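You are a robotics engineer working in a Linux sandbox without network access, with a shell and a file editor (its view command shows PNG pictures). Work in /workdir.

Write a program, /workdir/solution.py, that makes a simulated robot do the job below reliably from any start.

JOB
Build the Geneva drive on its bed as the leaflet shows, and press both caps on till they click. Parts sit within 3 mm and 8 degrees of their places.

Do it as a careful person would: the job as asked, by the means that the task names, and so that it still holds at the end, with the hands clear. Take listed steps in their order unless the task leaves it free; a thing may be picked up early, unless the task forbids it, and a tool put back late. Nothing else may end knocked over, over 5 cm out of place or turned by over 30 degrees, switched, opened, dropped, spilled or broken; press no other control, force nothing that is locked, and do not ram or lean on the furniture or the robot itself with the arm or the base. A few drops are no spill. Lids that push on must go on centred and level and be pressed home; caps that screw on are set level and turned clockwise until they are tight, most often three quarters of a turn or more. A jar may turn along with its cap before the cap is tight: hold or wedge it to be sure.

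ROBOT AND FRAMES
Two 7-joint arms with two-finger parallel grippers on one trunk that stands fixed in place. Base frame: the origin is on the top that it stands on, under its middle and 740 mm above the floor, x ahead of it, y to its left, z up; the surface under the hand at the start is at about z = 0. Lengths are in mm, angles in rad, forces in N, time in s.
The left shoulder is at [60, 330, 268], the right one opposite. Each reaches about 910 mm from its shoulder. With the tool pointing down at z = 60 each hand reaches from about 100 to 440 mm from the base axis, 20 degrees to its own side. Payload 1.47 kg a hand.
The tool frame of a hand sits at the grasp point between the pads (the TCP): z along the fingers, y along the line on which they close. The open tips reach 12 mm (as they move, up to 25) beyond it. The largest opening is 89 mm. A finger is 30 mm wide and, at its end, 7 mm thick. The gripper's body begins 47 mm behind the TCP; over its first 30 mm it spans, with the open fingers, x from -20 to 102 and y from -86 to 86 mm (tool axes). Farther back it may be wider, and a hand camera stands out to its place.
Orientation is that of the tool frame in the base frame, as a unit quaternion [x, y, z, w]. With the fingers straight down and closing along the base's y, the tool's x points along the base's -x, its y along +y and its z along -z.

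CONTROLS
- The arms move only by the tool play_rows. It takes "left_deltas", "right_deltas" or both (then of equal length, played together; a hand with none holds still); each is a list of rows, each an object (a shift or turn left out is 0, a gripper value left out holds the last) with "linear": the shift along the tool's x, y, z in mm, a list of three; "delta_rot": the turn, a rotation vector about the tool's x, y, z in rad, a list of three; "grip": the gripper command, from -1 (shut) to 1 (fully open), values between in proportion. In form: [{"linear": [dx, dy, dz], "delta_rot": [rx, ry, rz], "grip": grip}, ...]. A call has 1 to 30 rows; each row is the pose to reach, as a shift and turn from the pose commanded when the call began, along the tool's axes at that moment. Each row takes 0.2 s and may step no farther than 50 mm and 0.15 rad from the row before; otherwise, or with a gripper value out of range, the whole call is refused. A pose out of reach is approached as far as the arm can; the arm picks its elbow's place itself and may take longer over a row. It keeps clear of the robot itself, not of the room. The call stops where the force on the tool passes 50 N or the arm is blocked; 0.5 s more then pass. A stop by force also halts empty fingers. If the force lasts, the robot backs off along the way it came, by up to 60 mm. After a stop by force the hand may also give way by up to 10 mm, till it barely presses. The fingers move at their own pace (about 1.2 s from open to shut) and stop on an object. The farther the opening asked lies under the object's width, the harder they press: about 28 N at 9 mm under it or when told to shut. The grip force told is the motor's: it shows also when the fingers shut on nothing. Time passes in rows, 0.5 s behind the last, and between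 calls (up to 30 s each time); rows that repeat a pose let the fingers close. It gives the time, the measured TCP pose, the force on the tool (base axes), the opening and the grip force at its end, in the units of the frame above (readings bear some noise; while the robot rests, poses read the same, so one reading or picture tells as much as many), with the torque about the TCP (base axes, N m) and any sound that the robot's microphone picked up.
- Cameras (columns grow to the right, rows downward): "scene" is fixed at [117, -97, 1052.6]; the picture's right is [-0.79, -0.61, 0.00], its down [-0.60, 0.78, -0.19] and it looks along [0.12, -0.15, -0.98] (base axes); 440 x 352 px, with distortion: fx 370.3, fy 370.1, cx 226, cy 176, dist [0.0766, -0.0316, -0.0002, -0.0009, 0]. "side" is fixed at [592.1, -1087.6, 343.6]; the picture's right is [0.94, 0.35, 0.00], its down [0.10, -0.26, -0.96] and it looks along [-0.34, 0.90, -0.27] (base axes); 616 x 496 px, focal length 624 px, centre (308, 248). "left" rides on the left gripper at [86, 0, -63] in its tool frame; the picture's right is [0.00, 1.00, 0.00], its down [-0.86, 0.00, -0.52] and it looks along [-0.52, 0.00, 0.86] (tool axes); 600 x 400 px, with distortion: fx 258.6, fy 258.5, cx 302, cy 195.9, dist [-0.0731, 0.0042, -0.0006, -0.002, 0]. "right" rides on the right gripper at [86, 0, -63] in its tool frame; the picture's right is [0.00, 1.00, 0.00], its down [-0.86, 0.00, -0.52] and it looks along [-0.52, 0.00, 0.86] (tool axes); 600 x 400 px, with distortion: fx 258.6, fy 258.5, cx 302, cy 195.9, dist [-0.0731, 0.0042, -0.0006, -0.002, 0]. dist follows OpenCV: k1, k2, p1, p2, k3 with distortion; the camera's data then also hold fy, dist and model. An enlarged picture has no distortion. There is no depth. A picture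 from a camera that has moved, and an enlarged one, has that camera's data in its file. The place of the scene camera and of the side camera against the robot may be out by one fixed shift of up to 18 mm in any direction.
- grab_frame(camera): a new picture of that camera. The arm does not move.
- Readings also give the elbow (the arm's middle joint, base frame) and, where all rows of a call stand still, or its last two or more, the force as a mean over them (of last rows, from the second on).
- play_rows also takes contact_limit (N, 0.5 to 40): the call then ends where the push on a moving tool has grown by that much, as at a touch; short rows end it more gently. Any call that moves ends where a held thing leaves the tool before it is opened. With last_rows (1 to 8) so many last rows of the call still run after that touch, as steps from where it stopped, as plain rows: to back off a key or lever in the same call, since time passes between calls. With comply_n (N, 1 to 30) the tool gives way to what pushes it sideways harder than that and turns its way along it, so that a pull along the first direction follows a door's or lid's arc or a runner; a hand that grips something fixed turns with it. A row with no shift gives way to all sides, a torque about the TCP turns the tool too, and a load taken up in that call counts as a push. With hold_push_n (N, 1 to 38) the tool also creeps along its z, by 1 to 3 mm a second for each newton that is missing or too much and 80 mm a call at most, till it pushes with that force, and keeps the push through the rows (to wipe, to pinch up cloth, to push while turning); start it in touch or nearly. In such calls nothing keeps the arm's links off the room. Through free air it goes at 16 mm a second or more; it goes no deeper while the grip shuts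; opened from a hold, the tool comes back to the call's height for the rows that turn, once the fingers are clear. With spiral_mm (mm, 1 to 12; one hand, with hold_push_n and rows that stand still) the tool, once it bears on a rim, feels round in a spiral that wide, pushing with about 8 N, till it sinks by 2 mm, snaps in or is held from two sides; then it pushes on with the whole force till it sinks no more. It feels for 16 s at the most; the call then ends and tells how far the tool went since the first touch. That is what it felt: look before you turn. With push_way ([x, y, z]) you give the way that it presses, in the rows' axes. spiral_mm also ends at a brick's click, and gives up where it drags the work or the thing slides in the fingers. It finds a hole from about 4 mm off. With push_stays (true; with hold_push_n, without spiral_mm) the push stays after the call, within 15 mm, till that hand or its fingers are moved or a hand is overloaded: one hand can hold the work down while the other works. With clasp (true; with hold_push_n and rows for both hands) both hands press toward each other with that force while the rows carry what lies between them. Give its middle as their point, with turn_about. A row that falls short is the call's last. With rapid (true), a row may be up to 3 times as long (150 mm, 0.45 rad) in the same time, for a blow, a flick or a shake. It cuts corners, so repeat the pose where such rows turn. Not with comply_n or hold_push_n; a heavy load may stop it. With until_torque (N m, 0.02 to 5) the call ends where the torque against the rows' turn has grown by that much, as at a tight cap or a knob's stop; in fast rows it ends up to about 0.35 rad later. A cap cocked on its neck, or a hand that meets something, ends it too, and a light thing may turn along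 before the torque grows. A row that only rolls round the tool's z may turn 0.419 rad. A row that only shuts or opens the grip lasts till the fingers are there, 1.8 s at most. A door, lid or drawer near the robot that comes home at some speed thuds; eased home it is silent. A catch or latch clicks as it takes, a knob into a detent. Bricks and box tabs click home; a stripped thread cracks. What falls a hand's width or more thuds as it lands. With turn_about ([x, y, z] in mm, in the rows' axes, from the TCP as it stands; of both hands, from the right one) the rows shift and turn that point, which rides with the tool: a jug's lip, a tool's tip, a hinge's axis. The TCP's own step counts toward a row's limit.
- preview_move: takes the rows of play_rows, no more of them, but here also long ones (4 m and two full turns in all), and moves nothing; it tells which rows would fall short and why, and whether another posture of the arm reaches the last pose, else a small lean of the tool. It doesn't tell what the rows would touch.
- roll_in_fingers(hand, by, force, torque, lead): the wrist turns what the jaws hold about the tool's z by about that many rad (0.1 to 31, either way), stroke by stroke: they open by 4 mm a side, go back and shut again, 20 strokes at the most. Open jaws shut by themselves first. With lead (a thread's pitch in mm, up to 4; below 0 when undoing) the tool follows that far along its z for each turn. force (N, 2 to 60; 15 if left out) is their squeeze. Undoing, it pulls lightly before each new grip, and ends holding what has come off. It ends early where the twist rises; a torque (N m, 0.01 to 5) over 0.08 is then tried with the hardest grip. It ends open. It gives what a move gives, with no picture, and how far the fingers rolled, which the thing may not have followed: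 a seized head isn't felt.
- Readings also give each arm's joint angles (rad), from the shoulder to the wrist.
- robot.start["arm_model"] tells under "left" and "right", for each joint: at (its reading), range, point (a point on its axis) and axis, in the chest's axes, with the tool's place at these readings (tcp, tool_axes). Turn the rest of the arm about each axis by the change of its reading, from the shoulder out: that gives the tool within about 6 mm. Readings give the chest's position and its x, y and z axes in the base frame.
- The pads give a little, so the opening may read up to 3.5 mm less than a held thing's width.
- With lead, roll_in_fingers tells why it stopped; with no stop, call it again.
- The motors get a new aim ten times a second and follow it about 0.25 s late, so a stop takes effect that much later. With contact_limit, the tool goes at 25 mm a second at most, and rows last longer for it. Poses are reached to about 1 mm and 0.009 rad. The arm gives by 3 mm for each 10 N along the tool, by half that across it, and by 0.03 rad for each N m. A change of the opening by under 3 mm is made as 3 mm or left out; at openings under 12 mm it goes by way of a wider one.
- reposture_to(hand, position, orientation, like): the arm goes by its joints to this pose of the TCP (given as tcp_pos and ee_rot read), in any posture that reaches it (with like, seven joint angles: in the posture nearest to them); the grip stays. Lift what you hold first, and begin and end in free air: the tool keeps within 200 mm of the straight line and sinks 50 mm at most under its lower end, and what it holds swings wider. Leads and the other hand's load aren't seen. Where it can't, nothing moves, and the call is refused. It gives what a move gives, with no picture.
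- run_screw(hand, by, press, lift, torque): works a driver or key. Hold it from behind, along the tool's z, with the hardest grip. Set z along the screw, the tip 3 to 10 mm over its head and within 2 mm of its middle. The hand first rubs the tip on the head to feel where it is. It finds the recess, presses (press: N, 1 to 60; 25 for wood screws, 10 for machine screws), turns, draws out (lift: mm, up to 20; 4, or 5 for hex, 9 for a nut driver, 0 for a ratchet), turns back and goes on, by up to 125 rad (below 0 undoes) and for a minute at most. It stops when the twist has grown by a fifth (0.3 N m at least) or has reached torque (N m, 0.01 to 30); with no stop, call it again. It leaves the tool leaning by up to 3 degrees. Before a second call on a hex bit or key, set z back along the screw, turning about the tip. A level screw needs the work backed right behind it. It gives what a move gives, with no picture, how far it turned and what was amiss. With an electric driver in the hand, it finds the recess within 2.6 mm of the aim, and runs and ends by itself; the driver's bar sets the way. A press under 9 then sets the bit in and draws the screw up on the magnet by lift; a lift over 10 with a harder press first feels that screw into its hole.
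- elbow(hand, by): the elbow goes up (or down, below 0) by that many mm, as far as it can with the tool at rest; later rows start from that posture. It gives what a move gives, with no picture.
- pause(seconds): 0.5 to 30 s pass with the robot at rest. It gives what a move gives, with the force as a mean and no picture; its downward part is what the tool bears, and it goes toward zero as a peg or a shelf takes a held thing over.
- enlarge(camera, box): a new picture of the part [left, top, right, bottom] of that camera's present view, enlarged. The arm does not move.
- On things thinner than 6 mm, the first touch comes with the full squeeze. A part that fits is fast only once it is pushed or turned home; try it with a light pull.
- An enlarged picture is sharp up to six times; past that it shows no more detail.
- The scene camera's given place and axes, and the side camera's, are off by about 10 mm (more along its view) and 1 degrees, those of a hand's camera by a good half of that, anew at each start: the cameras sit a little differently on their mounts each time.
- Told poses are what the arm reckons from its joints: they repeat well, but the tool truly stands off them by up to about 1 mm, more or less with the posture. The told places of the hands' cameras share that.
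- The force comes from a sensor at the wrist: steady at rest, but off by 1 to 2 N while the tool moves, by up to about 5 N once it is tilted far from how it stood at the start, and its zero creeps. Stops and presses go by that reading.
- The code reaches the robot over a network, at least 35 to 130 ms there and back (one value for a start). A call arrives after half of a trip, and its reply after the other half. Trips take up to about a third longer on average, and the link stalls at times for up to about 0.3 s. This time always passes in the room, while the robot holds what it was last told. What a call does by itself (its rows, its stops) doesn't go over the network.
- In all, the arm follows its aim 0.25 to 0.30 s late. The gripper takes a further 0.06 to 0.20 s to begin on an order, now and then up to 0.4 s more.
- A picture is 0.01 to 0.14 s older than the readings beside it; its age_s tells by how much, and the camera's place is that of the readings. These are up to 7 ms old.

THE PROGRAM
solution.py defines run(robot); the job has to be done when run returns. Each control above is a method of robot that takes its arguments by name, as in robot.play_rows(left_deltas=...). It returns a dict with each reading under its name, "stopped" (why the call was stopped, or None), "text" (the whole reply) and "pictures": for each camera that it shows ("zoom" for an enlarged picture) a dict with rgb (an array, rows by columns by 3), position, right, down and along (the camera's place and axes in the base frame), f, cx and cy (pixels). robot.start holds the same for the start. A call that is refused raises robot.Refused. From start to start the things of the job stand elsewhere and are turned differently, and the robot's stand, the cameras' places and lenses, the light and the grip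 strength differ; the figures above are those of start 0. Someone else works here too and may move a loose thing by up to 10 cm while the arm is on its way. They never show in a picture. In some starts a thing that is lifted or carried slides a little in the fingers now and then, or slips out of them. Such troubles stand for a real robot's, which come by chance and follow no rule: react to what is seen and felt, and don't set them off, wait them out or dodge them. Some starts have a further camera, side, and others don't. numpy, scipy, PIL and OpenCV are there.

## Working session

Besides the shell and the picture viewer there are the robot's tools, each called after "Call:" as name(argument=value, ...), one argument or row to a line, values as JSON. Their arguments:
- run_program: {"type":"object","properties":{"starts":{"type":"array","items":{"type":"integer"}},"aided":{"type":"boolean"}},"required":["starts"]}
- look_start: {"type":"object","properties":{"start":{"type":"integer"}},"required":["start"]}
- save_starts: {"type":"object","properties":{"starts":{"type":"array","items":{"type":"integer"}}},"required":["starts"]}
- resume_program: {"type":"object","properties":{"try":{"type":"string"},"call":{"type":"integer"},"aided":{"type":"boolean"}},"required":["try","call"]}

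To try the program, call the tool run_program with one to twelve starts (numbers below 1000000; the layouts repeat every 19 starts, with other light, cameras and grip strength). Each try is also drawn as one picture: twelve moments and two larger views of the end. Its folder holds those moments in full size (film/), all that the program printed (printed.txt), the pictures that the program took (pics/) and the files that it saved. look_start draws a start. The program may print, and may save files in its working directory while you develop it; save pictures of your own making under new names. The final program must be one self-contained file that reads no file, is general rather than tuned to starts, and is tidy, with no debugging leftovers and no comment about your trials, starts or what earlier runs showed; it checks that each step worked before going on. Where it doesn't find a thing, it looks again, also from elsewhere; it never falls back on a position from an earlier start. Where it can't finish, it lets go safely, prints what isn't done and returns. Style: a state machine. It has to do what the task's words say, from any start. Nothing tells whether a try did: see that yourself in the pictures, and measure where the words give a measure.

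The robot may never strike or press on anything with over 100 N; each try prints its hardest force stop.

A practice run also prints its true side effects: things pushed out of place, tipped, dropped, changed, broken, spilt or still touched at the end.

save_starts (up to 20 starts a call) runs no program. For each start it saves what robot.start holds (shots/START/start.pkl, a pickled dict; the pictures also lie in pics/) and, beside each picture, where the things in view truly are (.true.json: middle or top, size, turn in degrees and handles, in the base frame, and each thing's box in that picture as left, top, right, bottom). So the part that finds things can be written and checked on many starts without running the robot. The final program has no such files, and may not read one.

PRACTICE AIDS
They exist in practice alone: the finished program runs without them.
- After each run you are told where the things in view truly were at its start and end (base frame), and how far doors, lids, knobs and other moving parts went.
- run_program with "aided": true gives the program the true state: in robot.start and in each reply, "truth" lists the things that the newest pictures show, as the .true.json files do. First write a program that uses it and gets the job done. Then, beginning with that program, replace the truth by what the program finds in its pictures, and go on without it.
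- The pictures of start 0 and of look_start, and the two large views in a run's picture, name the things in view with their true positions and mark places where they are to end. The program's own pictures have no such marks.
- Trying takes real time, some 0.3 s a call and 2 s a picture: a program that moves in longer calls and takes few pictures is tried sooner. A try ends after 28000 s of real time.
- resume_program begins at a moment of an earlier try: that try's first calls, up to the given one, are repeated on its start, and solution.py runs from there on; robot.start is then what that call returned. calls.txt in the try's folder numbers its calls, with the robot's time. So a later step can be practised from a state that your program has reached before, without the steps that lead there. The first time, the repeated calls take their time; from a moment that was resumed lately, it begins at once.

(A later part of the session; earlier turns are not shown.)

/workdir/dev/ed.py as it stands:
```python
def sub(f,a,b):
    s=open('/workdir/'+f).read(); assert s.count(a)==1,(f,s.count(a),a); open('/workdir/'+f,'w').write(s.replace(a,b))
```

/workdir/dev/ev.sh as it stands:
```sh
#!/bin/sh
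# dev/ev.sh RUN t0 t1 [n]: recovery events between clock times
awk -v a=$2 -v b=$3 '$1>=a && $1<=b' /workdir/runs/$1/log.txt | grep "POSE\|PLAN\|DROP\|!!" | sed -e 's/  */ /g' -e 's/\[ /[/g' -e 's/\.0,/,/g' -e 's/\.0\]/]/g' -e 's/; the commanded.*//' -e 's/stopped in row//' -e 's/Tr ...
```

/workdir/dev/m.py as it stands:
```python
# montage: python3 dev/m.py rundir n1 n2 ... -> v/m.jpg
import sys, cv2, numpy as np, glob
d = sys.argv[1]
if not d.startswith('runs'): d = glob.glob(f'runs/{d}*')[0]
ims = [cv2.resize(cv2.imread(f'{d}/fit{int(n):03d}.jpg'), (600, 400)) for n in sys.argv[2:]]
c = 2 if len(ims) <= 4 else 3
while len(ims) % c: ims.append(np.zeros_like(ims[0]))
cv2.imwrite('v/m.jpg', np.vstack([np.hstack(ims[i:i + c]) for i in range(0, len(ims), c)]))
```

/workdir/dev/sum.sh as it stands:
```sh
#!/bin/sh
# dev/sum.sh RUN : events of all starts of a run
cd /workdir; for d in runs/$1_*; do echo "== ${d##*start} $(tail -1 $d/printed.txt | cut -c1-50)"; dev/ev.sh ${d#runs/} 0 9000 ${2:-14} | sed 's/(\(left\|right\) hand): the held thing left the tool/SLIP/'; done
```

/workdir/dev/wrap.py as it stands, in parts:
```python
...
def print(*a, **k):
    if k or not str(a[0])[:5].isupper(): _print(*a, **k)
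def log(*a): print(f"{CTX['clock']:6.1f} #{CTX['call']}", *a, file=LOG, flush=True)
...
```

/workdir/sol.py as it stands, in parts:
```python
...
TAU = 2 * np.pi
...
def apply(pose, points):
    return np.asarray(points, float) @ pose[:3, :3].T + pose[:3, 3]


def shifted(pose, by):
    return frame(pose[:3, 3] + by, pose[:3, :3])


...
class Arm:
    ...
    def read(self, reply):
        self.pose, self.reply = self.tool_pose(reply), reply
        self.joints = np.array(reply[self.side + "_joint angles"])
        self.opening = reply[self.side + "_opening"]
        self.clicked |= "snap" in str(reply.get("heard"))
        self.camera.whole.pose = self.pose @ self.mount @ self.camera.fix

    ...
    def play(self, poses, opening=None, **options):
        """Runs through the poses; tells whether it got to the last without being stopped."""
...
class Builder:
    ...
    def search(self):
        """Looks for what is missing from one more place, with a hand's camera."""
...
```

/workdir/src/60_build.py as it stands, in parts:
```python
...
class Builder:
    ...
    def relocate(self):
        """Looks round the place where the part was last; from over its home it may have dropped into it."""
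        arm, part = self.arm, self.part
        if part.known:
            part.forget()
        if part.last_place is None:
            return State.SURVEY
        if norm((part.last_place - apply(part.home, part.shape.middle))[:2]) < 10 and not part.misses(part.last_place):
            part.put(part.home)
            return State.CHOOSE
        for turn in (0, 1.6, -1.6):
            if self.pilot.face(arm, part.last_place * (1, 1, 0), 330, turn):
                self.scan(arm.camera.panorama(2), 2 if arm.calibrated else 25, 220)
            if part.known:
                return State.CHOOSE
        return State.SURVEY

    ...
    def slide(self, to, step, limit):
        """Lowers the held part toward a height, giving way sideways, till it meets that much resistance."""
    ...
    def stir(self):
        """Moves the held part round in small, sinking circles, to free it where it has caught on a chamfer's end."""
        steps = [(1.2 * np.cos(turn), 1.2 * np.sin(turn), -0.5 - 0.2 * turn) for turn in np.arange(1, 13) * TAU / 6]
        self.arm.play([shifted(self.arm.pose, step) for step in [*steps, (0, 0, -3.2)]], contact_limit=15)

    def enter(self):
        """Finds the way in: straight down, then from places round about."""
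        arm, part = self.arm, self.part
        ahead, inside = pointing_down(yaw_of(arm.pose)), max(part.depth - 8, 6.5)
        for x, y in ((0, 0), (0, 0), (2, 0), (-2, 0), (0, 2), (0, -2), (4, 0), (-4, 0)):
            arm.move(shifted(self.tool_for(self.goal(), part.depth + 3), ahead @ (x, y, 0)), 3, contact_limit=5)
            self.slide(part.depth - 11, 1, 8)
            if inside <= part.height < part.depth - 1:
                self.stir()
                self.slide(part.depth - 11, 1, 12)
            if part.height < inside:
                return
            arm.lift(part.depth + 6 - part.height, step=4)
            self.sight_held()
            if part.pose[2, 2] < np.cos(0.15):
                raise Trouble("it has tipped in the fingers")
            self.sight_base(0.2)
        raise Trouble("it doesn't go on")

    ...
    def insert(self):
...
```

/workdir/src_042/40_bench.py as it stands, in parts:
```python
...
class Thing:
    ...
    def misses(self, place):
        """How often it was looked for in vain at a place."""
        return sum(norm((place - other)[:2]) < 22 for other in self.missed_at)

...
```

Call:
run_program(
  starts=[166,185,204,101,174,175,176,177],
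  aided=true,
)

```text
start 166: the program ran to its end; ended at 580 s after 470 calls; force stops 0; side effects: none; picture: runs/043_start166/film.png
truly, at the start (base frame, mm): drive bed middle [330.0, -370.0, 38.0], turned 120.0 degrees; short collar middle [266.0, 134.0, 4.0], turned -169.0 degrees; tall collar middle [561.0, -151.0, 9.0], turned 132.0 degrees; crank wheel middle [-40.0, -214.0, 22.0], turned -51.0 degrees; pin roller middle [326.0, -20.0, 5.0], turned 95.0 degrees; star wheel middle [505.0, -270.0, 17.0], turned -52.0 degrees; crank handle middle [111.0, -17.0, 20.0], turned 168.0 degrees; index dial middle [409.0, -45.0, 5.0], turned 119.0 degrees; dial pointer middle [212.0, 60.0, 33.0], turned -65.0 degrees; post cap middle [261.0, -166.0, 8.0], turned -128.0 degrees; post cap middle [478.0, -449.0, 8.0], turned 127.0 degrees; leaflet middle [518.0, 98.0, 133.0], turned -48.0 degrees; pointer block middle [212.0, 61.0, 11.0], turned -65.0 degrees
truly, at the end (base frame, mm): drive bed middle [330.0, -370.0, 38.0], turned 120.0 degrees; short collar middle [356.0, -416.0, 19.0], turned 121.0 degrees; tall collar middle [321.0, -355.0, 24.0], turned -142.0 degrees; crank wheel middle [356.0, -415.0, 45.0], turned -59.0 degrees; pin roller middle [374.0, -445.0, 36.0], turned -6.0 degrees; star wheel middle [321.0, -355.0, 49.0], turned -59.0 degrees; crank handle middle [363.0, -427.0, 76.0], turned -59.0 degrees; index dial middle [321.0, -355.0, 61.0], turned 121.0 degrees; dial pointer middle [295.0, -310.0, 41.0], turned 120.0 degrees; post cap middle [356.0, -415.0, 74.0], turned 142.0 degrees; post cap middle [321.0, -355.0, 74.0], turned 131.0 degrees
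The Geneva drive is built.

start 185: the program ran to its end; ended at 942 s after 705 calls; force stops 0; side effects: none; picture: runs/043_start185/film.png
truly, at the start (base frame, mm): drive bed middle [330.0, -370.0, 38.0], turned 120.0 degrees; short collar middle [266.0, 134.0, 4.0], turned -169.0 degrees; tall collar middle [561.0, -151.0, 9.0], turned 132.0 degrees; crank wheel middle [-40.0, -214.0, 22.0], turned -51.0 degrees; pin roller middle [326.0, -20.0, 5.0], turned 95.0 degrees; star wheel middle [505.0, -270.0, 17.0], turned -52.0 degrees; crank handle middle [111.0, -17.0, 20.0], turned 168.0 degrees; index dial middle [409.0, -45.0, 5.0], turned 119.0 degrees; dial pointer middle [212.0, 60.0, 33.0], turned -65.0 degrees; post cap middle [261.0, -166.0, 8.0], turned -128.0 degrees; post cap middle [478.0, -449.0, 8.0], turned 127.0 degrees; leaflet middle [518.0, 98.0, 133.0], turned -48.0 degrees; pointer block middle [212.0, 61.0, 11.0], turned -65.0 degrees
truly, at the end (base frame, mm): drive bed middle [330.0, -370.0, 38.0], turned 120.0 degrees; short collar middle [356.0, -415.0, 19.0], turned -170.0 degrees; tall collar middle [321.0, -355.0, 24.0], turned -154.0 degrees; crank wheel middle [356.0, -416.0, 45.0], turned -60.0 degrees; pin roller middle [374.0, -446.0, 36.0], turned -35.0 degrees; star wheel middle [321.0, -355.0, 49.0], turned -60.0 degrees; crank handle middle [363.0, -427.0, 76.0], turned -60.0 degrees; index dial middle [321.0, -355.0, 61.0], turned 120.0 degrees; dial pointer middle [295.0, -310.0, 41.0], turned 120.0 degrees; post cap middle [356.0, -415.0, 74.0], turned 143.0 degrees; post cap middle [321.0, -355.0, 74.0], turned 125.0 degrees
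The Geneva drive is built.

start 204: the program ran to its end; ended at 685 s after 535 calls; force stops 0; side effects: none; picture: runs/043_start204/film.png
truly, at the start (base frame, mm): drive bed middle [330.0, -370.0, 38.0], turned 120.0 degrees; short collar middle [266.0, 134.0, 4.0], turned -169.0 degrees; tall collar middle [561.0, -151.0, 9.0], turned 132.0 degrees; crank wheel middle [-40.0, -214.0, 22.0], turned -51.0 degrees; pin roller middle [326.0, -20.0, 5.0], turned 95.0 degrees; star wheel middle [505.0, -270.0, 17.0], turned -52.0 degrees; crank handle middle [111.0, -17.0, 20.0], turned 168.0 degrees; index dial middle [409.0, -45.0, 5.0], turned 119.0 degrees; dial pointer middle [212.0, 60.0, 33.0], turned -65.0 degrees; post cap middle [261.0, -166.0, 8.0], turned -128.0 degrees; post cap middle [478.0, -449.0, 8.0], turned 127.0 degrees; leaflet middle [518.0, 98.0, 133.0], turned -48.0 degrees; pointer block middle [212.0, 61.0, 11.0], turned -65.0 degrees
truly, at the end (base frame, mm): drive bed middle [330.0, -370.0, 38.0], turned 120.0 degrees; short collar middle [356.0, -415.0, 19.0], turned 115.0 degrees; tall collar middle [321.0, -355.0, 24.0], turned -152.0 degrees; crank wheel middle [356.0, -416.0, 45.0], turned -60.0 degrees; pin roller middle [374.0, -446.0, 36.0], turned -7.0 degrees; star wheel middle [321.0, -355.0, 49.0], turned -59.0 degrees; crank handle middle [363.0, -427.0, 76.0], turned -60.0 degrees; index dial middle [321.0, -355.0, 61.0], turned 120.0 degrees; dial pointer middle [296.0, -311.0, 40.0], turned 120.0 degrees; post cap middle [356.0, -415.0, 74.0], turned 162.0 degrees; post cap middle [321.0, -355.0, 74.0], turned 128.0 degrees
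The Geneva drive is built.

start 101: the program ran to its end; ended at 703 s after 547 calls; force stops 0; side effects: none; picture: runs/043_start101/film.png
truly, at the start (base frame, mm): drive bed middle [244.0, -219.0, 38.0], turned -134.0 degrees; short collar middle [407.0, -116.0, 4.0], turned 63.0 degrees; tall collar middle [369.0, -81.0, 9.0], turned 114.0 degrees; crank wheel middle [176.0, 81.0, 22.0], turned -144.0 degrees; pin roller middle [253.0, -62.0, 5.0], turned 45.0 degrees; star wheel middle [508.0, -319.0, 17.0], turned 52.0 degrees; crank handle middle [102.0, -110.0, 20.0], turned 147.0 degrees; index dial middle [332.0, -428.0, 5.0], turned 52.0 degrees; dial pointer middle [318.0, -16.0, 34.0], turned -40.0 degrees; post cap middle [455.0, -527.0, 8.0], turned 133.0 degrees; post cap middle [458.0, -93.0, 8.0], turned 44.0 degrees; leaflet middle [592.0, 1.0, 133.0], turned -47.0 degrees; pointer block middle [317.0, -15.0, 11.0], turned -40.0 degrees
truly, at the end (base frame, mm): drive bed middle [244.0, -219.0, 38.0], turned -134.0 degrees; short collar middle [280.0, -182.0, 19.0], turned 84.0 degrees; tall collar middle [231.0, -232.0, 24.0], turned 107.0 degrees; crank wheel middle [280.0, -182.0, 45.0], turned 47.0 degrees; pin roller middle [304.0, -157.0, 36.0], turned 28.0 degrees; star wheel middle [231.0, -232.0, 49.0], turned 46.0 degrees; crank handle middle [289.0, -172.0, 76.0], turned 47.0 degrees; index dial middle [232.0, -232.0, 61.0], turned 46.0 degrees; dial pointer middle [195.0, -269.0, 41.0], turned -134.0 degrees; post cap middle [280.0, -182.0, 74.0], turned -170.0 degrees; post cap middle [231.0, -232.0, 74.0], turned 82.0 degrees
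The Geneva drive is built.

start 174: the program ran to its end; ended at 476 s after 404 calls; force stops 0; side effects: none; picture: runs/043_start174/film.png
truly, at the start (base frame, mm): drive bed middle [357.0, -209.0, 38.0], turned -45.0 degrees; short collar middle [238.0, 141.0, 4.0], turned 98.0 degrees; tall collar middle [237.0, -307.0, 9.0], turned -94.0 degrees; crank wheel middle [100.0, -154.0, 22.0], turned -145.0 degrees; pin roller middle [92.0, 124.0, 5.0], turned -66.0 degrees; star wheel middle [530.0, -321.0, 17.0], turned -45.0 degrees; crank handle middle [191.0, -234.0, 20.0], turned -23.0 degrees; index dial middle [254.0, -18.0, 5.0], turned -128.0 degrees; dial pointer middle [356.0, -3.0, 33.0], turned -30.0 degrees; post cap middle [411.0, -91.0, 8.0], turned -1.0 degrees; post cap middle [415.0, -537.0, 8.0], turned 176.0 degrees; leaflet middle [584.0, 12.0, 133.0], turned -40.0 degrees; pointer block middle [355.0, -2.0, 11.0], turned -30.0 degrees
truly, at the end (base frame, mm): drive bed middle [357.0, -209.0, 38.0], turned -45.0 degrees; short collar middle [320.0, -172.0, 19.0], turned 101.0 degrees; tall collar middle [370.0, -222.0, 24.0], turned -92.0 degrees; crank wheel middle [321.0, -172.0, 45.0], turned 133.0 degrees; pin roller middle [296.0, -147.0, 36.0], turned -159.0 degrees; star wheel middle [370.0, -222.0, 49.0], turned -45.0 degrees; crank handle middle [311.0, -162.0, 76.0], turned 133.0 degrees; index dial middle [370.0, -222.0, 61.0], turned -165.0 degrees; dial pointer middle [406.0, -258.0, 41.0], turned -45.0 degrees; post cap middle [320.0, -172.0, 74.0], turned -56.0 degrees; post cap middle [370.0, -221.0, 74.0], turned -153.0 degrees
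The Geneva drive is built.

start 175: the program ran to its end; ended at 503 s after 410 calls; force stops 0; side effects: none; picture: runs/043_start175/film.png
truly, at the start (base frame, mm): drive bed middle [389.0, 35.0, 38.0], turned 3.0 degrees; short collar middle [712.0, -32.0, 4.0], turned 43.0 degrees; tall collar middle [591.0, -142.0, 9.0], turned 58.0 degrees; crank wheel middle [71.0, 138.0, 22.0], turned 38.0 degrees; pin roller middle [226.0, 135.0, 5.0], turned -139.0 degrees; star wheel middle [811.0, 16.0, 17.0], turned 88.0 degrees; crank handle middle [371.0, -133.0, 20.0], turned -131.0 degrees; index dial middle [557.0, 87.0, 5.0], turned 159.0 degrees; dial pointer middle [371.0, 167.0, 34.0], turned 17.0 degrees; post cap middle [675.0, -99.0, 8.0], turned -154.0 degrees; post cap middle [691.0, 54.0, 8.0], turned 132.0 degrees; pointer block middle [370.0, 166.0, 11.0], turned 17.0 degrees; leaflet middle [572.0, 329.0, 133.0], turned 0.0 degrees
truly, at the end (base frame, mm): drive bed middle [389.0, 35.0, 38.0], turned 3.0 degrees; short collar middle [338.0, 32.0, 19.0], turned 106.0 degrees; tall collar middle [407.0, 36.0, 24.0], turned -1.0 degrees; crank wheel middle [338.0, 32.0, 45.0], turned -176.0 degrees; pin roller middle [303.0, 29.0, 36.0], turned -89.0 degrees; star wheel middle [407.0, 35.0, 49.0], turned 122.0 degrees; crank handle middle [324.0, 31.0, 76.0], turned -176.0 degrees; index dial middle [408.0, 35.0, 61.0], turned -178.0 degrees; dial pointer middle [459.0, 38.0, 41.0], turned 3.0 degrees; post cap middle [337.0, 32.0, 74.0], turned -118.0 degrees; post cap middle [407.0, 36.0, 74.0], turned 134.0 degrees
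The Geneva drive is built.

start 176: the program ran to its end; ended at 1646 s after 1300 calls; force stops 0; side effects: none; picture: runs/043_start176/film.png
truly, at the start (base frame, mm): drive bed middle [355.0, -192.0, 38.0], turned -38.0 degrees; short collar middle [132.0, -224.0, 4.0], turned 40.0 degrees; tall collar middle [491.0, -535.0, 9.0], turned -8.0 degrees; crank wheel middle [185.0, 142.0, 22.0], turned 68.0 degrees; pin roller middle [196.0, -121.0, 5.0], turned 161.0 degrees; star wheel middle [590.0, -249.0, 17.0], turned 139.0 degrees; crank handle middle [125.0, 17.0, 20.0], turned 62.0 degrees; index dial middle [413.0, -425.0, 5.0], turned 171.0 degrees; dial pointer middle [271.0, 53.0, 34.0], turned -59.0 degrees; post cap middle [216.0, -236.0, 8.0], turned 35.0 degrees; post cap middle [529.0, -363.0, 8.0], turned 3.0 degrees; leaflet middle [551.0, 66.0, 133.0], turned -43.0 degrees; pointer block middle [271.0, 55.0, 11.0], turned -59.0 degrees
truly, at the end (base frame, mm): drive bed middle [355.0, -192.0, 38.0], turned -38.0 degrees; short collar middle [315.0, -159.0, 75.0], turned 52.0 degrees; tall collar middle [491.0, -535.0, 9.0], turned -8.0 degrees; crank wheel middle [185.0, 142.0, 22.0], turned 68.0 degrees; pin roller middle [196.0, -121.0, 5.0], turned 161.0 degrees; star wheel middle [590.0, -249.0, 17.0], turned 139.0 degrees; crank handle middle [125.0, 17.0, 20.0], turned 62.0 degrees; index dial middle [413.0, -425.0, 5.0], turned 171.0 degrees; dial pointer middle [271.0, 53.0, 34.0], turned -59.0 degrees; post cap middle [216.0, -236.0, 8.0], turned 35.0 degrees; post cap middle [529.0, -363.0, 8.0], turned 3.0 degrees
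Not fitted: short collar, tall collar, crank wheel, roller, star wheel, handle, dial, pointer, cap, cap

start 177: the program ran to its end; ended at 804 s after 617 calls; force stops 0; side effects: none; picture: runs/043_start177/film.png
truly, at the start (base frame, mm): drive bed middle [244.0, -219.0, 38.0], turned -134.0 degrees; short collar middle [407.0, -116.0, 4.0], turned 63.0 degrees; tall collar middle [369.0, -81.0, 9.0], turned 114.0 degrees; crank wheel middle [176.0, 81.0, 22.0], turned -144.0 degrees; pin roller middle [253.0, -62.0, 5.0], turned 45.0 degrees; star wheel middle [508.0, -319.0, 17.0], turned 52.0 degrees; crank handle middle [102.0, -110.0, 20.0], turned 147.0 degrees; index dial middle [332.0, -428.0, 5.0], turned 52.0 degrees; dial pointer middle [318.0, -16.0, 34.0], turned -40.0 degrees; post cap middle [455.0, -527.0, 8.0], turned 133.0 degrees; post cap middle [458.0, -93.0, 8.0], turned 44.0 degrees; leaflet middle [592.0, 1.0, 133.0], turned -47.0 degrees; pointer block middle [317.0, -15.0, 11.0], turned -40.0 degrees
truly, at the end (base frame, mm): drive bed middle [244.0, -219.0, 38.0], turned -134.0 degrees; short collar middle [280.0, -182.0, 19.0], turned 79.0 degrees; tall collar middle [231.0, -232.0, 24.0], turned 117.0 degrees; crank wheel middle [280.0, -182.0, 45.0], turned 46.0 degrees; pin roller middle [304.0, -157.0, 36.0], turned 35.0 degrees; star wheel middle [231.0, -232.0, 49.0], turned 46.0 degrees; crank handle middle [289.0, -172.0, 76.0], turned 46.0 degrees; index dial middle [232.0, -232.0, 61.0], turned 46.0 degrees; dial pointer middle [196.0, -269.0, 41.0], turned -134.0 degrees; post cap middle [280.0, -182.0, 74.0], turned 18.0 degrees; post cap middle [231.0, -232.0, 74.0], turned 75.0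 degrees
The Geneva drive is built.
```

```bash
cd /workdir; dev/sum.sh 043 10 | cut -c1-170
```

```text
== 101 The Geneva drive is built.
 137 #113 !! it is not in the hand
 159 #134 POSE30 tall collar 0.76 at [372. -81 8.5] tilt 0 true [([372, -82, 9], 0)]
 184 #145 !! it is not in the hand
 207 #167 POSE36 tall collar 0.76 at [379 -82 8.5] tilt 0 true [([380, -83, 9], 0)]
 236 #181 !!  5 SLIP
 255 #201 POSE42 tall collar 0.75 at [360 -121 8.5] tilt 0 true [([361, -122, 9], 0)]
 409 #323 POSE77 star wheel 0.77 at [443 -272 17. ] tilt 0 true [([443, -272, 17], 0)]
== 166 The Geneva drive is built.
== 174 The Geneva drive is built.
== 175 The Geneva drive is built.
== 176 Not fitted: short collar, tall collar, crank wheel
 87 #72 !!  3 SLIP
 109 #93 POSE18 short collar 0.74 at [136 -217. 4. ] tilt 0 true [([136, -217, 4], 0)]
 156 #127 !! it is not seen in its place
 172 #140 POSE29 short collar 0.40 at [312. -160 39.9] tilt 89 true [([315, -159, 75], 20)]
 299 #244 !! it is nowhere to be seen
 342 #270 POSE42 short collar 0.33 at [310 -158 40.8] tilt 89 true [([315, -159, 75], 20)]
 421 #340 POSE51 short collar 0.40 at [591 -251 27.6] tilt 0 true [([315, -159, 75], 20)]
 506 #412 POSE60 short collar 0.24 at [558 -243 13.3] tilt 63 true [([315, -159, 75], 20)]
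 600 #491 POSE70 short collar 0.42 at [565 -284 13.3] tilt 64 true [([315, -159, 75], 20)]
 696 #570 POSE80 short collar 0.27 at [129 11 13.2] tilt 60 true [([315, -159, 75], 20)]
== 177 The Geneva drive is built.
 115 #97 !! it is not in the hand
 133 #112 POSE22 short collar 0.71 at [280 -181 18.6] tilt 0 true [([280, -182, 19], 0)]
 457 #372 !!  5 SLIP
 474 #387 POSE105 cap 0.49 at [280 -181 60. ] tilt 10 true [([351, -224, 8], 0), ([458, -93, 8], 0)]
 508 #409 POSE109 cap 0.80 at [351 -223 7.5] tilt 0 true [([351, -224, 8], 0), ([458, -93, 8], 0)]
 607 #467 !! it is not in the hand
 628 #487 POSE122 cap 0.77 at [475 -143 7.5] tilt 180 true [([280, -182, 74], 0), ([474, -144, 8], 180)]
 628 #487 PLAN  7 end tilt 63 part 110
 685 #529 POSE129 cap 0.77 at [453 -192 9.9] tilt 90 true [([280, -182, 74], 0), ([453, -193, 10], 90)]
 685 #529 PLAN  8 end tilt 63 part 19
== 185 The Geneva drive is built.
 152 #120 POSE22 short collar 0.72 at [239 178. 4. ] tilt 0 true [([239, 179, 4], 0)]
 316 #237 !!  8 SLIP
 337 #258 POSE57 roller 0.79 at [416 -230 5. ] tilt 0 true [([417, -230, 5], 0)]
 480 #373 !! it is not in the hand
 500 #394 POSE93 dial 0.79 at [418 -204 5. ] tilt 0 true [([419, -204, 5], 0)]
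 575 #445 !! it is not in the hand
 595 #466 POSE111 pointer 0.64 at [280 -195 7.4] tilt 49 true [([282, -195, 6], 50)]
 595 #466 PLAN  17 end tilt 63 part 3
 657 #490 PLAN  17 end tilt 63 part 3
 722 #543 POSE122 pointer 0.66 at [389 -128 7.1] tilt 49 true [([389, -129, 6], 50)]
== 204 The Geneva drive is built.
 137 #105 !! it is not in the hand
 154 #123 POSE22 short collar 0.73 at [268. 132 4. ] tilt 0 true [([268, 134, 4], 0)]
 491 #391 !!  6 SLIP
 514 #414 POSE100 pointer 0.64 at [266 -123 7.2] tilt 49 true [([267, -122, 6], 50)]
```

```bash
cd /workdir; awk '$1>=118 && $1<=175' runs/043_start176/log.txt | cut -c1-230
```

```text
 120.6 #95    play r 9 [-51.1 -36.6   0. ]  p [ 190.5 -210.9  236.7] F [-1.  -0.2  1.1] T [  4. -19.   0.] o 88.7    
 122.8 #96    play r 8 [ 24.2 -39.  116.3]  p [ 165.6 -177.9  119. ] F [-0.8 -0.5  1.8] T [ 17. -18.   0.] o 88.7    
 122.8 #97   fit19 short collar 0.81 moved [ 0.2 -0.2  0. ] [-0.   0.  -2.4] err [ 0.6 -0.1  0. ] 0.0 tilt 0 0.1s
 122.8 #97 GRASP short collar 
 124.2 #98    play r 1 [0.1 0.4 0.3]  p [ 165.7 -178.5  118.4] F [-0.9 -0.4  1.7] T [ 13. -18.   1.] o 37.3    
 128.9 #100    play r 8 [ 1.1 -0.2 99.1] {'contact_limit': 5} p [ 138.  -215.1   30.9] F [-1.1 -0.3  1.5] T [ 10. -22.   4.] o 37.3    
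 128.9 #101   fit20 short collar 0.85 moved [-1.  -1.1  0. ] [-0.   0.   3.3] err [-0.4 -1.2  0. ] 0.0 tilt 0 0.1s
 129.9 #102    play r 1 [-1.3 -0.2  1. ]  p [ 136.9 -216.3   30.8] F [-1.  -0.3  1.8] T [ 13. -20.   3.] o 37.3    
 131.5 #103    play r 2 [-0. -0.  0.]  p [ 136.8 -216.4   30.8] F [-1.  -0.4  1.9] T [ 15. -21.   2.] o 25.9    
 132.7 #104    play r 3 [ -1.4   0.  -25.4]  p [ 143.7 -207.6   53.4] F [-1.1 -0.5  1.1] T [ 13. -19.   2.] o 25.9    
 132.7 #104 CARRY short collar 
 133.5 #106    play r 1 [ 28.2  11.9 -15.3]  p [ 172.5 -189.5   52.9] F [-0.8 -0.6  1.5] T [ 18. -17.   0.] o 25.9    
 135.3 #107    play r 6 [ -1.4  -0.  -74.6]  p [ 192.  -161.1  120. ] F [-1.  -0.7  1.3] T [ 18. -19.   0.] o 25.9    
 137.0 #109    play r 5 [ 59.8  99.5 -43.2]  p [ 315.7 -158.5  127.6] F [-0.8 -0.9  1.1] T [ 20. -13.   0.] o 25.9    
 137.0 #110   fit21 short collar 0.91 moved [0.3 0.1 0.4] [-0.3 -0.1 -0.2] err [ 0.  -1.4  0.2] 0.0 tilt 0 0.2s
 137.0 #111   fit22 bed 0.70 moved [0.2 0.1 0. ] [-0.  -0.   0.1] err [ 1.5 -0.4  1.5] 0.2 tilt 0 0.1s
 137.0 #111 ALIGN short collar 
 138.2 #112    play r 1 [ 4.4 -0.3  8. ]  p [ 315.  -158.4  118.6] F [-0.7 -0.7  1.4] T [ 20. -14.   1.] o 25.9    rel [-0.2 -0.5 73.2] [0.2 0.2 0.1]
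 139.1 #114    play r 1 [2.2 0.4 3.6] {'contact_limit': 5} p [ 315.5 -158.1  114.3] F [-0.8 -0.8  1.4] T [ 20. -14.   1.] o 25.9    rel [ 0.3  0.1 68.9] [-0.  -0.4  0.1]
 139.1 #115   fit23 short collar 0.92 moved [ 0.1  0.1 -0.3] [-0.   0.   0.3] err [ 0.1 -1.7 -0.4] 0.0 tilt 1 0.2s
 139.1 #116   fit24 bed 0.72 moved [ 0.1 -0.3  0. ] [-0. -0. -0.] err [ 1.5 -0.7  1.5] 0.2 tilt 0 0.1s
 139.1 #116 INSERT short collar 
 140.5 #117    play r 2 [1.6 0.1 4.4] {'contact_limit': 5} p [ 316.5 -158.4  110.1] F [-0.9 -0.6  1.4] T [ 18. -16.   2.] o 25.9    rel [ 0.9  0.8 64.4] [ 0.3  0.  -0.2]
 143.6 #118    play r 15 [ 6.8  0.1 12.7] {'comply_n': 1, 'contact_limit': 8} p [ 315.4 -159.1  101.3] F [-1.1 -1.1  2.2] T [ 15. -13.   1.] o 25.9  stopped in row 13 (right hand): LIMIT; the commanded pose now lies on the row's l
 146.8 #119    play r 13 [1.5 0.  2.8] {'contact_limit': 15} p [ 315.5 -159.   101.1] F [-2.6 -2.7 11. ] T [11. -8. -1.] o 25.9    rel [-0.3  0.1 55.4] [-0.   0.2 -0.1]
 148.6 #120    play r 6 [2.6 0.  4.8] {'comply_n': 1, 'contact_limit': 12} p [ 315.9 -158.1   96.9] F [-2.4 -1.6 12.8] T [ 13. -11.  -2.] o 25.9    rel [ 0.8  0.  51.2] [ 0.2  0.2 -0.1]
 150.7 #121    play r 8 [18.1  0.2 33.7] {'comply_n': 1, 'contact_limit': 12} p [ 316.  -157.6   57.4] F [-2.3  0.   7. ] T [ 16. -17.   1.] o 27.5    rel [ 1.4 -0.1 11.7] [ 0.3  0.2 -0.1]
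 151.7 #122    play r 11 [4.8 0.  9. ] {'comply_n': 1, 'contact_limit': 5} p [ 315.5 -157.9   56.5] F [-0.4 -0.8  2.7] T [ 20. -14.   3.] o 28.4  stopped in row 2 (right hand): LIMIT; the commanded pose now lies on the row's line,
 151.7 #122 RELEASE short collar 
 153.1 #123    play r 2 [-0.  0.  0.]  p [ 315.5 -157.9   56.5] F [-0.7 -0.5  1.9] T [ 16. -14.   2.] o 37.3    rel [ 0.8 -0.4 10.8] [ 0.2  0.2 -0.1]
 154.6 #124    play r 5 [-34.5  -0.4 -64.4]  p [ 315.4 -158.3  129.1] F [-0.8 -0.7  1.4] T [ 18. -14.   1.] o 37.3    
 154.6 #124 CHECK short collar 
 156.4 #125    play r 2 [ 0.  0. -0.]  p [ 315.7 -157.9  129.6] F [-0.7 -0.6  1.5] T [ 17. -13.   0.] o 88.7    
 156.4 #126   fit25 bed 0.69 moved [0.1 0.  0. ] [-0. -0. -0.] err [ 1.6 -0.6  1.5] 0.2 tilt 0 0.1s
 156.4 #127   fit26 short collar 0.13 moved [-0.2 -0.3  0.8] [-0.1  0.  -0.4] err [ -0.3  -1.5 -55.2] 0.0 tilt 20 0.1s
 156.4 #127 !! Trouble it is not seen in its place
 156.4 #127 RECOVER short collar 
 158.8 #128    paus r 0  {'seconds': 1.5} p [ 315.7 -157.9  129.6] F [-0.7 -0.6  1.5] T [ 17. -13.   0.] o 88.7    
 158.8 #128 RELOCATE short collar 
 158.8 #128 CHOOSE short collar 
 158.8 #128 EXAMINE short collar 
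 161.1 #130    play r 8 [ 11.7  17.  -33. ]  p [ 342.9 -142.5  152.8] F [-0.5 -0.1  0.2] T [ 2. -8. -1.] o 88.7    
 163.4 #133    play r 7 [-16.2 -17.7  -0.3]  p [ 319.3 -136.4  153.2] F [-0.4  0.1  0.1] T [-1. -5. -2.] o 88.7    
 165.4 #134    play r 7 [ -0.8 -23.   -0. ]  p [ 296.4 -133.   153.1] F [-0.3  0.   0.1] T [ 0. -5. -1.] o 88.7    
 168.0 #137    play r 9 [-22.    0.6   0. ]  p [ 310.  -151.1  152.6] F [-0.4  0.   0.1] T [ 0. -5. -1.] o 88.7    
 170.4 #138    play r 9 [-12.8  20.4  -0.6]  p [ 322.6 -171.7  153.9] F [-0.3  0.2  0.2] T [-3. -5. -1.] o 88.7    
 172.6 #139    play r 8 [10.5 16.   0.8]  p [ 331.3 -188.2  153.1] F [-0.3  0.1  0.4] T [-2. -4. -2.] o 88.7    
 172.6 #140   POSE29 short collar 0.40 at [ 312.  -160.1   39.9] tilt 89 true [([315.0, -159.0, 75.0], 20)] 8.3s
 172.6 #140 !! Trouble it is not where it was
 172.6 #140 RECOVER short collar 
```

```bash
cd /workdir; python3 dev/m.py 043_start176 23 26 27 28 29 25; grep -n "#118\|#122" runs/043_start176/log.txt | cut -c150-420
```

```text
.9  stopped in row 13 (right hand): LIMIT; the commanded pose now lies on the row's line, as far along as the tool got  rel [-0.3  0.1 55.6] [ 0.1  0.2 -0.1]
 stopped in row 2 (right hand): LIMIT; the commanded pose now lies on the row's line, as far along as the tool got  rel [ 0.8 -0.4 10.8] [ 0.2  0.2 -0.1]


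 0.07[ 613. -217.] 0.50[ 315. -160.] true [([315.0, -159.0, 75.0], 20)]






 2. ]   
```

View /workdir/v/m.jpg

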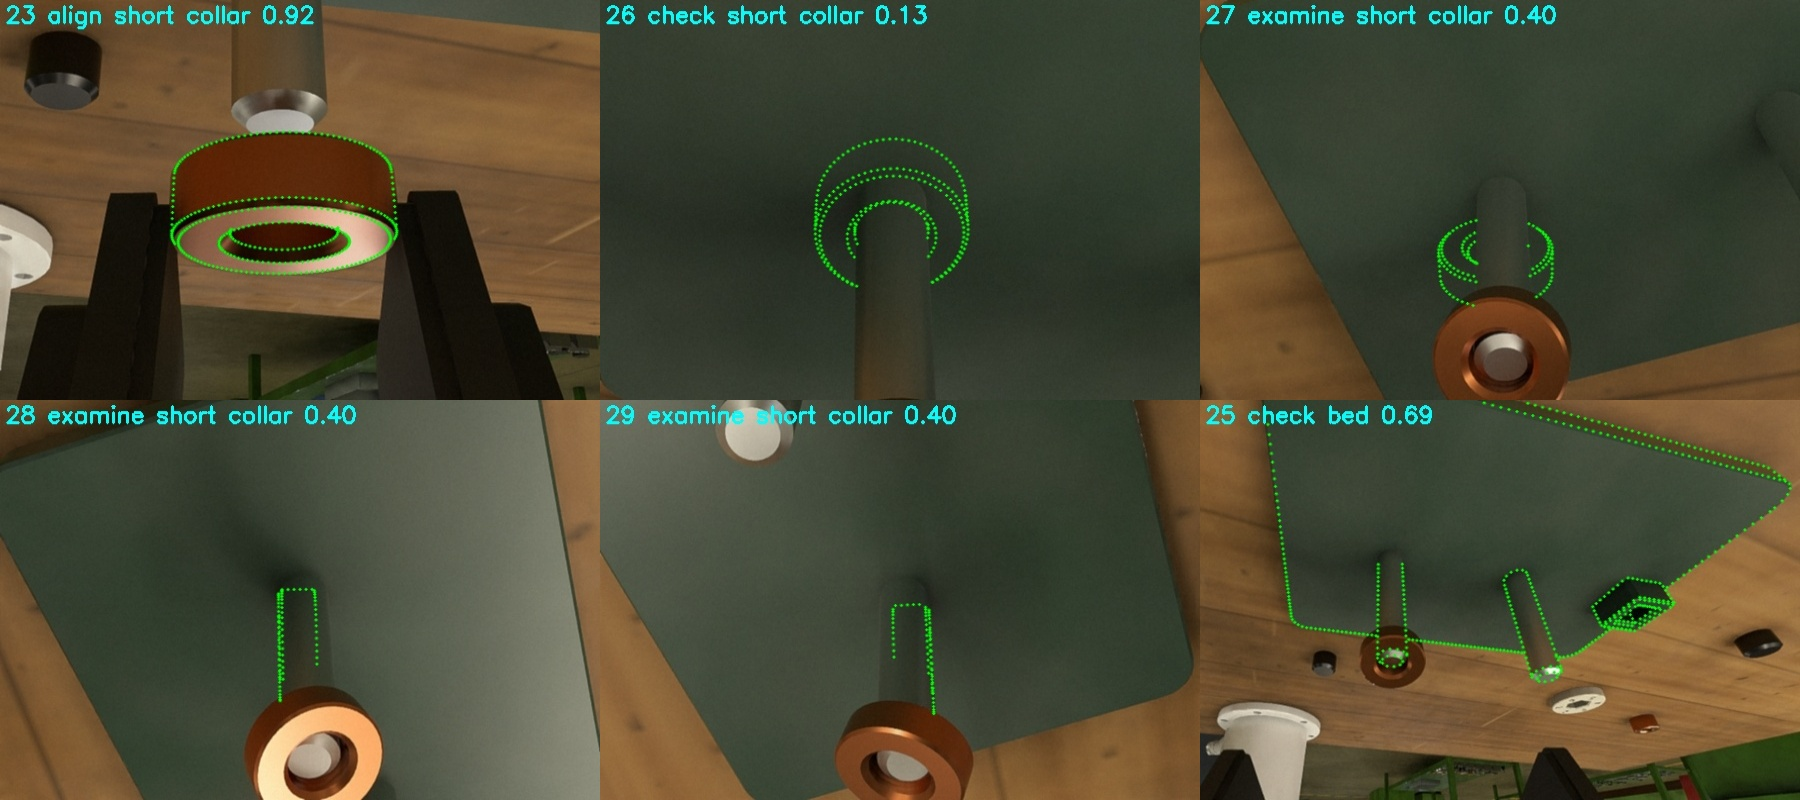

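```bash
cd /workdir; cat > dev/stir.py <<'E'
import glob,re,sys
def f(l):
    F=re.search(r' F \[([^\]]+)\]',l); r=re.search(r'rel \[([^\]]+)\]',l); o=re.search(r' o ([\d.]+)',l)
    return (f"h{float(r.group(1).split()[2]):.1f}" if r else '')+(f" F{float(F.group(1).split()[2]):.0f}" if F else l[12:70])+(' L' if 'LIMIT' in l else '')
for run in sys.argv[1:]:
  for d in sorted(glob.glob(f'runs/{run}_start*')):
    L=open(d+'/log.txt').read().split('\n'); part=''
    for i,l in enumerate(L):
        if ' INSERT ' in l: part=l.split('INSERT')[1]
        if "play" in l and "{'contact_limit': 15}" in l:
            v=re.search(r'play . \d+ \[([^\]]+)\]',L[i-1]).group(1).split(); import math
            print(d[5:],part,f"tilt{math.degrees(math.atan2(float(v[0]),float(v[2]))):.0f}",' | '.join(f(x) for x in L[i-2:i+3]))
E
python3 dev/stir.py 041 042 043; python3 dev/st.py 041 042 043 | tail -20
```

```text
041_start156  roller  tilt10 h15.5 F-0 | h10.1 F1 L | h6.8 F-0 | h1.0 F-0 | RELEASE roller 
041_start156  cap  tilt-11 h12.2 F-0 | h6.9 F-0 L | h4.5 F-0 | h2.1 F4 | h2.1 F6
041_start156  cap  tilt0 h12.6 F-0 | h6.6 F-0 L | h3.3 F-0 | h1.8 F4 | h1.7 F6
041_start157  short collar  tilt28 h63.4 F0 | h55.1 F1 L | h54.4 F8 | h48.0 F1 | h12.6 F0
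041_start157  pointer  tilt-1 h18.6 F-0 | h12.9 F-0 L | h10.0 F-0 | h4.4 F0 | h0.9 F0 L
041_start157  cap  tilt-1 h12.4 F0 | h6.6 F0 L | h3.6 F0 | h1.7 F2 |   fit117 cap 0.83 moved [-0.2 -0.4  0.2] [ 0.1 -0.  -0.4] 
041_start158  cap  tilt-0 h12.9 F-0 | h6.8 F-0 L | h3.5 F-0 | h1.9 F1 | h1.9 F3
041_start158  cap  tilt11 h13.0 F-0 | h7.5 F0 L | h4.7 F-0 | h2.0 F4 | h2.0 F6
041_start159  short collar  tilt-1 h63.4 F-0 | h57.5 F-0 L | h55.1 F0 | h49.6 F-1 | h12.8 F-1
041_start159  dial  tilt0 h13.7 F-0 | h7.3 F-1 L | h4.4 F1 | h0.7 F5 | h0.1 F-0 L
041_start160  handle  tilt0 h12.5 F-0 | h6.8 F0 L | h4.1 F-0 | h-0.2 F3 | h-0.3 F7
041_start161  short collar  tilt-1 h64.5 F-1 | h57.5 F-0 L | h54.4 F-1 | h50.3 F-0 | h12.8 F-0
041_start161  handle  tilt-0 h12.7 F-1 | h8.0 F-1 L | h5.4 F-0 | h0.8 F5 | h0.7 F-1 L
041_start162  crank wheel  tilt-0 h56.3 F-2 | h50.3 F-2 L | h46.9 F-2 | h41.5 F-2 | h13.1 F-2
041_start164  tall collar  tilt-1 h63.9 F-0 | h58.1 F-0 L | h55.3 F-0 | h50.3 F-0 | h12.7 F-0
041_start164  roller  tilt26 h15.6 F0 | h10.1 F0 L | h8.0 F4 | h5.2 F13 | h1.3 F16
041_start164  cap  tilt12 h13.3 F0 | h6.7 F0 L | h3.4 F1 | h1.6 F3 | h1.4 F7
041_start165  short collar  tilt-0 h64.4 F-0 | h54.6 F0 L | h54.3 F8 | h47.8 F2 | h11.9 F1
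041_start165  pointer  tilt-1 h19.0 F0 | h13.4 F1 L | h10.0 F1 | h4.9 F0 | h1.2 F0 L
041_start165  cap  tilt1 h11.9 F0 | h6.8 F1 L | h3.4 F2 | h2.1 F2 |   fit102 cap 0.86 moved [0.1 0.1 0.6] [-0.4 -0.  -0.7] err
041_start165  cap  tilt-0 h12.5 F1 | h6.9 F1 L | h3.6 F1 | h1.9 F2 | h1.9 F3
042_start168  tall collar  tilt-0 h64.3 F-0 | h58.2 F-1 L | h54.9 F-1 | h50.4 F-0 | h12.8 F-1
042_start169  cap  tilt-0 h12.5 F-0 | h7.1 F-0 L | h3.9 F1 | h2.0 F0 |   fit116 cap 0.88 moved [0.1 0.2 0. ] [ 0.1 -0.1 -0.8] err
042_start170  roller  tilt-2 h15.3 F0 | h9.4 F0 L | h6.7 F0 | h0.7 F0 | RELEASE roller 
042_start170  handle  tilt0 h13.7 F-0 | h8.1 F0 L | h5.4 F-0 | h0.6 F5 | h0.5 F0 L
042_start170  pointer  tilt-1 h17.9 F-0 | h13.0 F-0 L | h10.1 F-0 | h4.7 F-0 | h1.3 F0 L
042_start171  cap  tilt-2 h13.1 F-1 | h7.3 F-0 L | h3.9 F-1 | h2.0 F1 |   fit114 cap 0.90 moved [-0.1  0.  -0. ] [-0.4  0.6 -0.8] 
042_start172  roller  tilt20 h14.6 F-0 | h9.9 F0 L | h6.8 F0 | h1.1 F-0 | RELEASE roller 
042_start172  cap  tilt-0 h12.4 F0 | h6.8 F4 | h1.7 F0 |   fit134 cap 0.88 moved [-0.   0.2  0.3] [-0.   0.1 -0.3]  | RELEASE cap 
042_start173  pointer  tilt-1 h17.8 F-0 | h12.6 F-0 L | h9.6 F-0 | h4.0 F-0 | h-0.0 F0 L
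042_start173  cap  tilt-0 h12.7 F-0 | h6.9 F0 L | h4.2 F0 | h1.8 F2 |   fit127 cap 0.88 moved [-0. -0. -0.] [ 0.9  1.3 -0.3] err
042_start173  cap  tilt-0 h12.3 F0 | h7.1 F-0 L | h3.5 F0 | h2.1 F1 |   fit134 cap 0.89 moved [ 0.  -0.3  0.2] [-0.3  0.7 -0.7] 
043_start101  dial  tilt11 h13.7 F1 | h7.4 F0 L | h4.1 F1 | h0.5 F3 | h0.1 F1 L
043_start101  cap  tilt-1 h12.7 F0 | h7.6 F1 L | h4.3 F0 | h2.2 F2 |   fit126 cap 0.87 moved [ 0.   0.1 -0. ] [-0.3  0.2  1. ] 
043_start166  tall collar  tilt-1 h63.5 F-0 | h58.0 F-0 L | h55.0 F-0 | h50.4 F-0 | h12.3 F-1
043_start166  dial  tilt0 h13.0 F0 | h7.5 F0 L | h4.4 F0 | h0.1 F5 | h-0.0 F1 L
043_start166  cap  tilt-0 h12.1 F0 | h7.3 F1 L | h6.0 F7 | h1.7 F4 L | h1.6 F6
043_start174  cap  tilt-0 h12.5 F0 | h6.6 F0 L | h3.3 F1 | h1.6 F1 |   fit101 cap 0.81 moved [0.1 0.1 0.7] [ 0.1  0.3 -1.1] err
043_start175  roller  tilt-2 h15.4 F0 | h9.7 F0 L | h7.0 F1 | h0.6 F0 | RELEASE roller 
043_start175  pointer  tilt-0 h18.1 F0 | h12.9 F0 L | h10.5 F0 | h3.8 F0 | h0.7 F1 L
043_start176  short collar  tilt28 h64.4 F1 | h55.6 F2 L | h55.4 F11 | h51.2 F13 | h11.7 F7
043_start185  short collar  tilt-0 h64.0 F-0 | h58.4 F-0 L | h55.2 F-0 | h49.7 F-0 | h13.2 F0
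043_start185  tall collar  tilt-1 h63.9 F-1 | h57.9 F-1 L | h55.4 F-1 | h49.3 F-1 | h13.1 F-1
043_start185  cap  tilt-0 h12.4 F-0 | h7.3 F-0 L | h3.7 F0 | h1.7 F4 | h1.7 F6
043_start185  cap  tilt-0 h12.3 F-0 | h7.7 F-0 L | h4.3 F-0 | h1.7 F3 |   fit158 cap 0.87 moved [ 0.  -0.2  0.6] [-0.   0.9  0.5] 
043_start204  short collar  tilt-1 h63.5 F0 | h57.6 F-0 L | h54.6 F0 | h50.4 F0 | h12.6 F0
043_start204  tall collar  tilt-2 h63.8 F-1 | h58.1 F-0 L | h55.7 F-0 | h49.5 F-0 | h12.6 F-0
043_start204  roller  tilt-2 h15.6 F-0 | h9.9 F-0 L | h6.9 F-0 | h0.7 F-0 | RELEASE roller 
043_start204  handle  tilt22 h13.2 F-0 | h7.6 F-1 L | h4.4 F-0 | h0.9 F2 | h0.1 F-0 L
043_start204  dial  tilt-0 h13.2 F0 | h7.6 F-1 L | h4.7 F-0 | h0.7 F4 | h0.5 F0 L
043_start204  pointer  tilt29 h18.1 F-0 | h12.9 F-0 L | h10.0 F-0 | h4.1 F-0 | h0.9 F1 L
043_start204  cap  tilt-1 h12.2 F-0 | h7.1 F0 L | h3.6 F0 | h2.1 F1 |   fit119 cap 0.86 moved [-0.  -0.1  0.3] [0.  0.  0.1] err
043_start204  cap  tilt-0 h13.0 F-0 | h6.9 F0 L | h3.7 F0 | h2.0 F1 |   fit126 cap 0.85 moved [ 0.1 -0.1  0.1] [-0.2  0.3  0.3] 
short collar {0: 1, 1: 20, 2: 7}
tall collar {1: 21, 2: 5}
crank wheel {1: 25, 2: 1}
roller {1: 20, 2: 5, 3: 1}
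star wheel {1: 26}
handle {1: 22, 2: 4}
dial {1: 23, 2: 4}
pointer {1: 18, 2: 6, 6: 1}
cap {1: 30, 2: 20}
041:161:81 CAR dial 0.73 t3; 041:164:90 CAR dial 0.72 t179; 041:164:93 ALI dial 0.73 t179; 042:168:92 CAR dial 0.00 t179; 042:168:95 ALI dial 0.00 t180; 042:172:86 CAR dial 0.00 t179; 042:172:89 ALI dial 0.00 t179; 043:101:66 ALI rolle 0.87 t3; 043:101:91 ALI handl 0.67 t3; 043:166:106 INS cap 0.83 t5; 043:177:116 INS cap 0.91 t5; 043:185:125 CAR point 0.71 t4

15 041:147:48 CAR crank [ 0.5  0.6 -3.7] t1; 041:157:44 INS crank [-0.2 -0.1 -3.5] t0; 041:160:35 CAR crank [-0.4  0.7 -2.6] t1; 041:161:92 CAR point [0.1 1.4 1.4] t1; 041:163:85 CAR point [1.  0.6 1.8] t1; 042:168:113 CAR dial [-0.2 -0.3  2.6] t1; 042:168:124 CAR point [-0.5  0.1  1.8] t0; 042:169:89 CAR dial [ 0.1 -0.1  6.8] t0; 042:172:34 CAR crank [-0.4 -0.4 -2.9] t0; 042:172:107 CAR dial [-0.7  0.3  5.4] t1; 042:172:130 CAR cap [ 0.1 -0.3  3. ] t0; 042:173:40 CAR crank [ 0.1  0.4 -7.2] t1; 043:177:40 CAR crank [ 0.3  0.3 -4.1] t0; 043:185:44 CAR crank [ 1.2  0.8 -3. ] t1; 043:204:36 CAR tall  [ 0.2 -0.5 -1.8] t1
```

```bash
cd /workdir; cat > /tmp/e.py <<'E'
import sys; sys.path.insert(0,'dev')
from ed import sub
B='src/60_build.py'
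sub(B,'''        if norm((part.last_place - apply(part.home, part.shape.middle))[:2]) < 10 and not part.misses(part.last_place):
''','''        home = apply(part.home, part.shape.middle)
        if norm((part.last_place - home)[:2]) < 10 and not part.misses(home):
''')
sub('src/40_bench.py','''sum(norm((place - other)[:2]) < 22 for other in self.missed_at)''','''sum(norm(place - other) < 24 for other in self.missed_at)''')
sub(B,'''        """Moves the held part round in small, sinking circles, to free it where it has caught on a chamfer's end."""
        steps = [(1.2 * np.cos(turn), 1.2 * np.sin(turn), -0.5 - 0.2 * turn) for turn in np.arange(1, 13) * TAU / 6]
        self.arm.play([shifted(self.arm.pose, step) for step in [*steps, (0, 0, -3.2)]], contact_limit=15)
''','''        """Moves a part that has caught on a chamfer's end round in small, sinking circles; tells whether it came free."""
        arm, caught = self.arm, self.part.height
        steps = [(1.2 * np.cos(turn), 1.2 * np.sin(turn), -0.5 - 0.2 * turn) for turn in np.arange(1, 13) * TAU / 6]
        arm.play([shifted(arm.pose, step) for step in [*steps, (0, 0, -3.2)]], contact_limit=15)
        return self.part.height < caught - 1
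''')
sub(B,'''            if inside <= part.height < part.depth - 1:
                self.stir()
                self.slide(''','''            if inside <= part.height < part.depth - 1 and self.stir():
                self.slide(''')
E
python3 /tmp/e.py; cat dbuild.sh; grep -n "misses\|missed_at" src/*.py | cut -c1-150; sed -n 125,130p runs/043_start176/calls.txt | cut -c1-150
```

```text
#!/bin/sh
cd /workdir; ./build.sh; cat sol.py dev/wrap.py > solution.py; python3 -m pyflakes sol.py 2>/dev/null; python3 -c "import sol"; python3 -m py_compile solution.py
src/40_bench.py:25:        self.last_place, self.missed_at, self.searches = None, [], 0
src/40_bench.py:80:    def misses(self, place):
src/40_bench.py:82:        return sum(norm(place - other) < 24 for other in self.missed_at)
src/50_look.py:190:            if not thing.known and chart.sample(chart.seen, middle) and thing.misses(middle) < 2:
src/60_build.py:60:            hints = [(norm((place - part.last_place)[:2]), strength, part.misses(place), place)
src/60_build.py:62:            rated = [(min(away, 250) - 500 * strength + 150 * misses, place) for away, strength, misses, place in hints
src/60_build.py:63:                     if away < within and misses < 2 and strength > 0.48 - 0.2 * part.searches]
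src/60_build.py:89:        lost.missed_at, lost.searches = [], lost.searches + 1
src/60_build.py:101:        if norm((part.last_place - home)[:2]) < 10 and not part.misses(home):
src/60_build.py:144:        bed.missed_at.append(bed.middle)
src/60_build.py:183:        self.part.missed_at += [self.part.middle] * weight
src/60_build.py:222:        part.handled, part.missed_at, part.searches = True, [], 0
125 156.4 s play_rows
126 156.5 s enlarge
127 156.7 s enlarge
128 158.8 s pause
129 158.9 s preview_move
130 161.1 s play_rows
```

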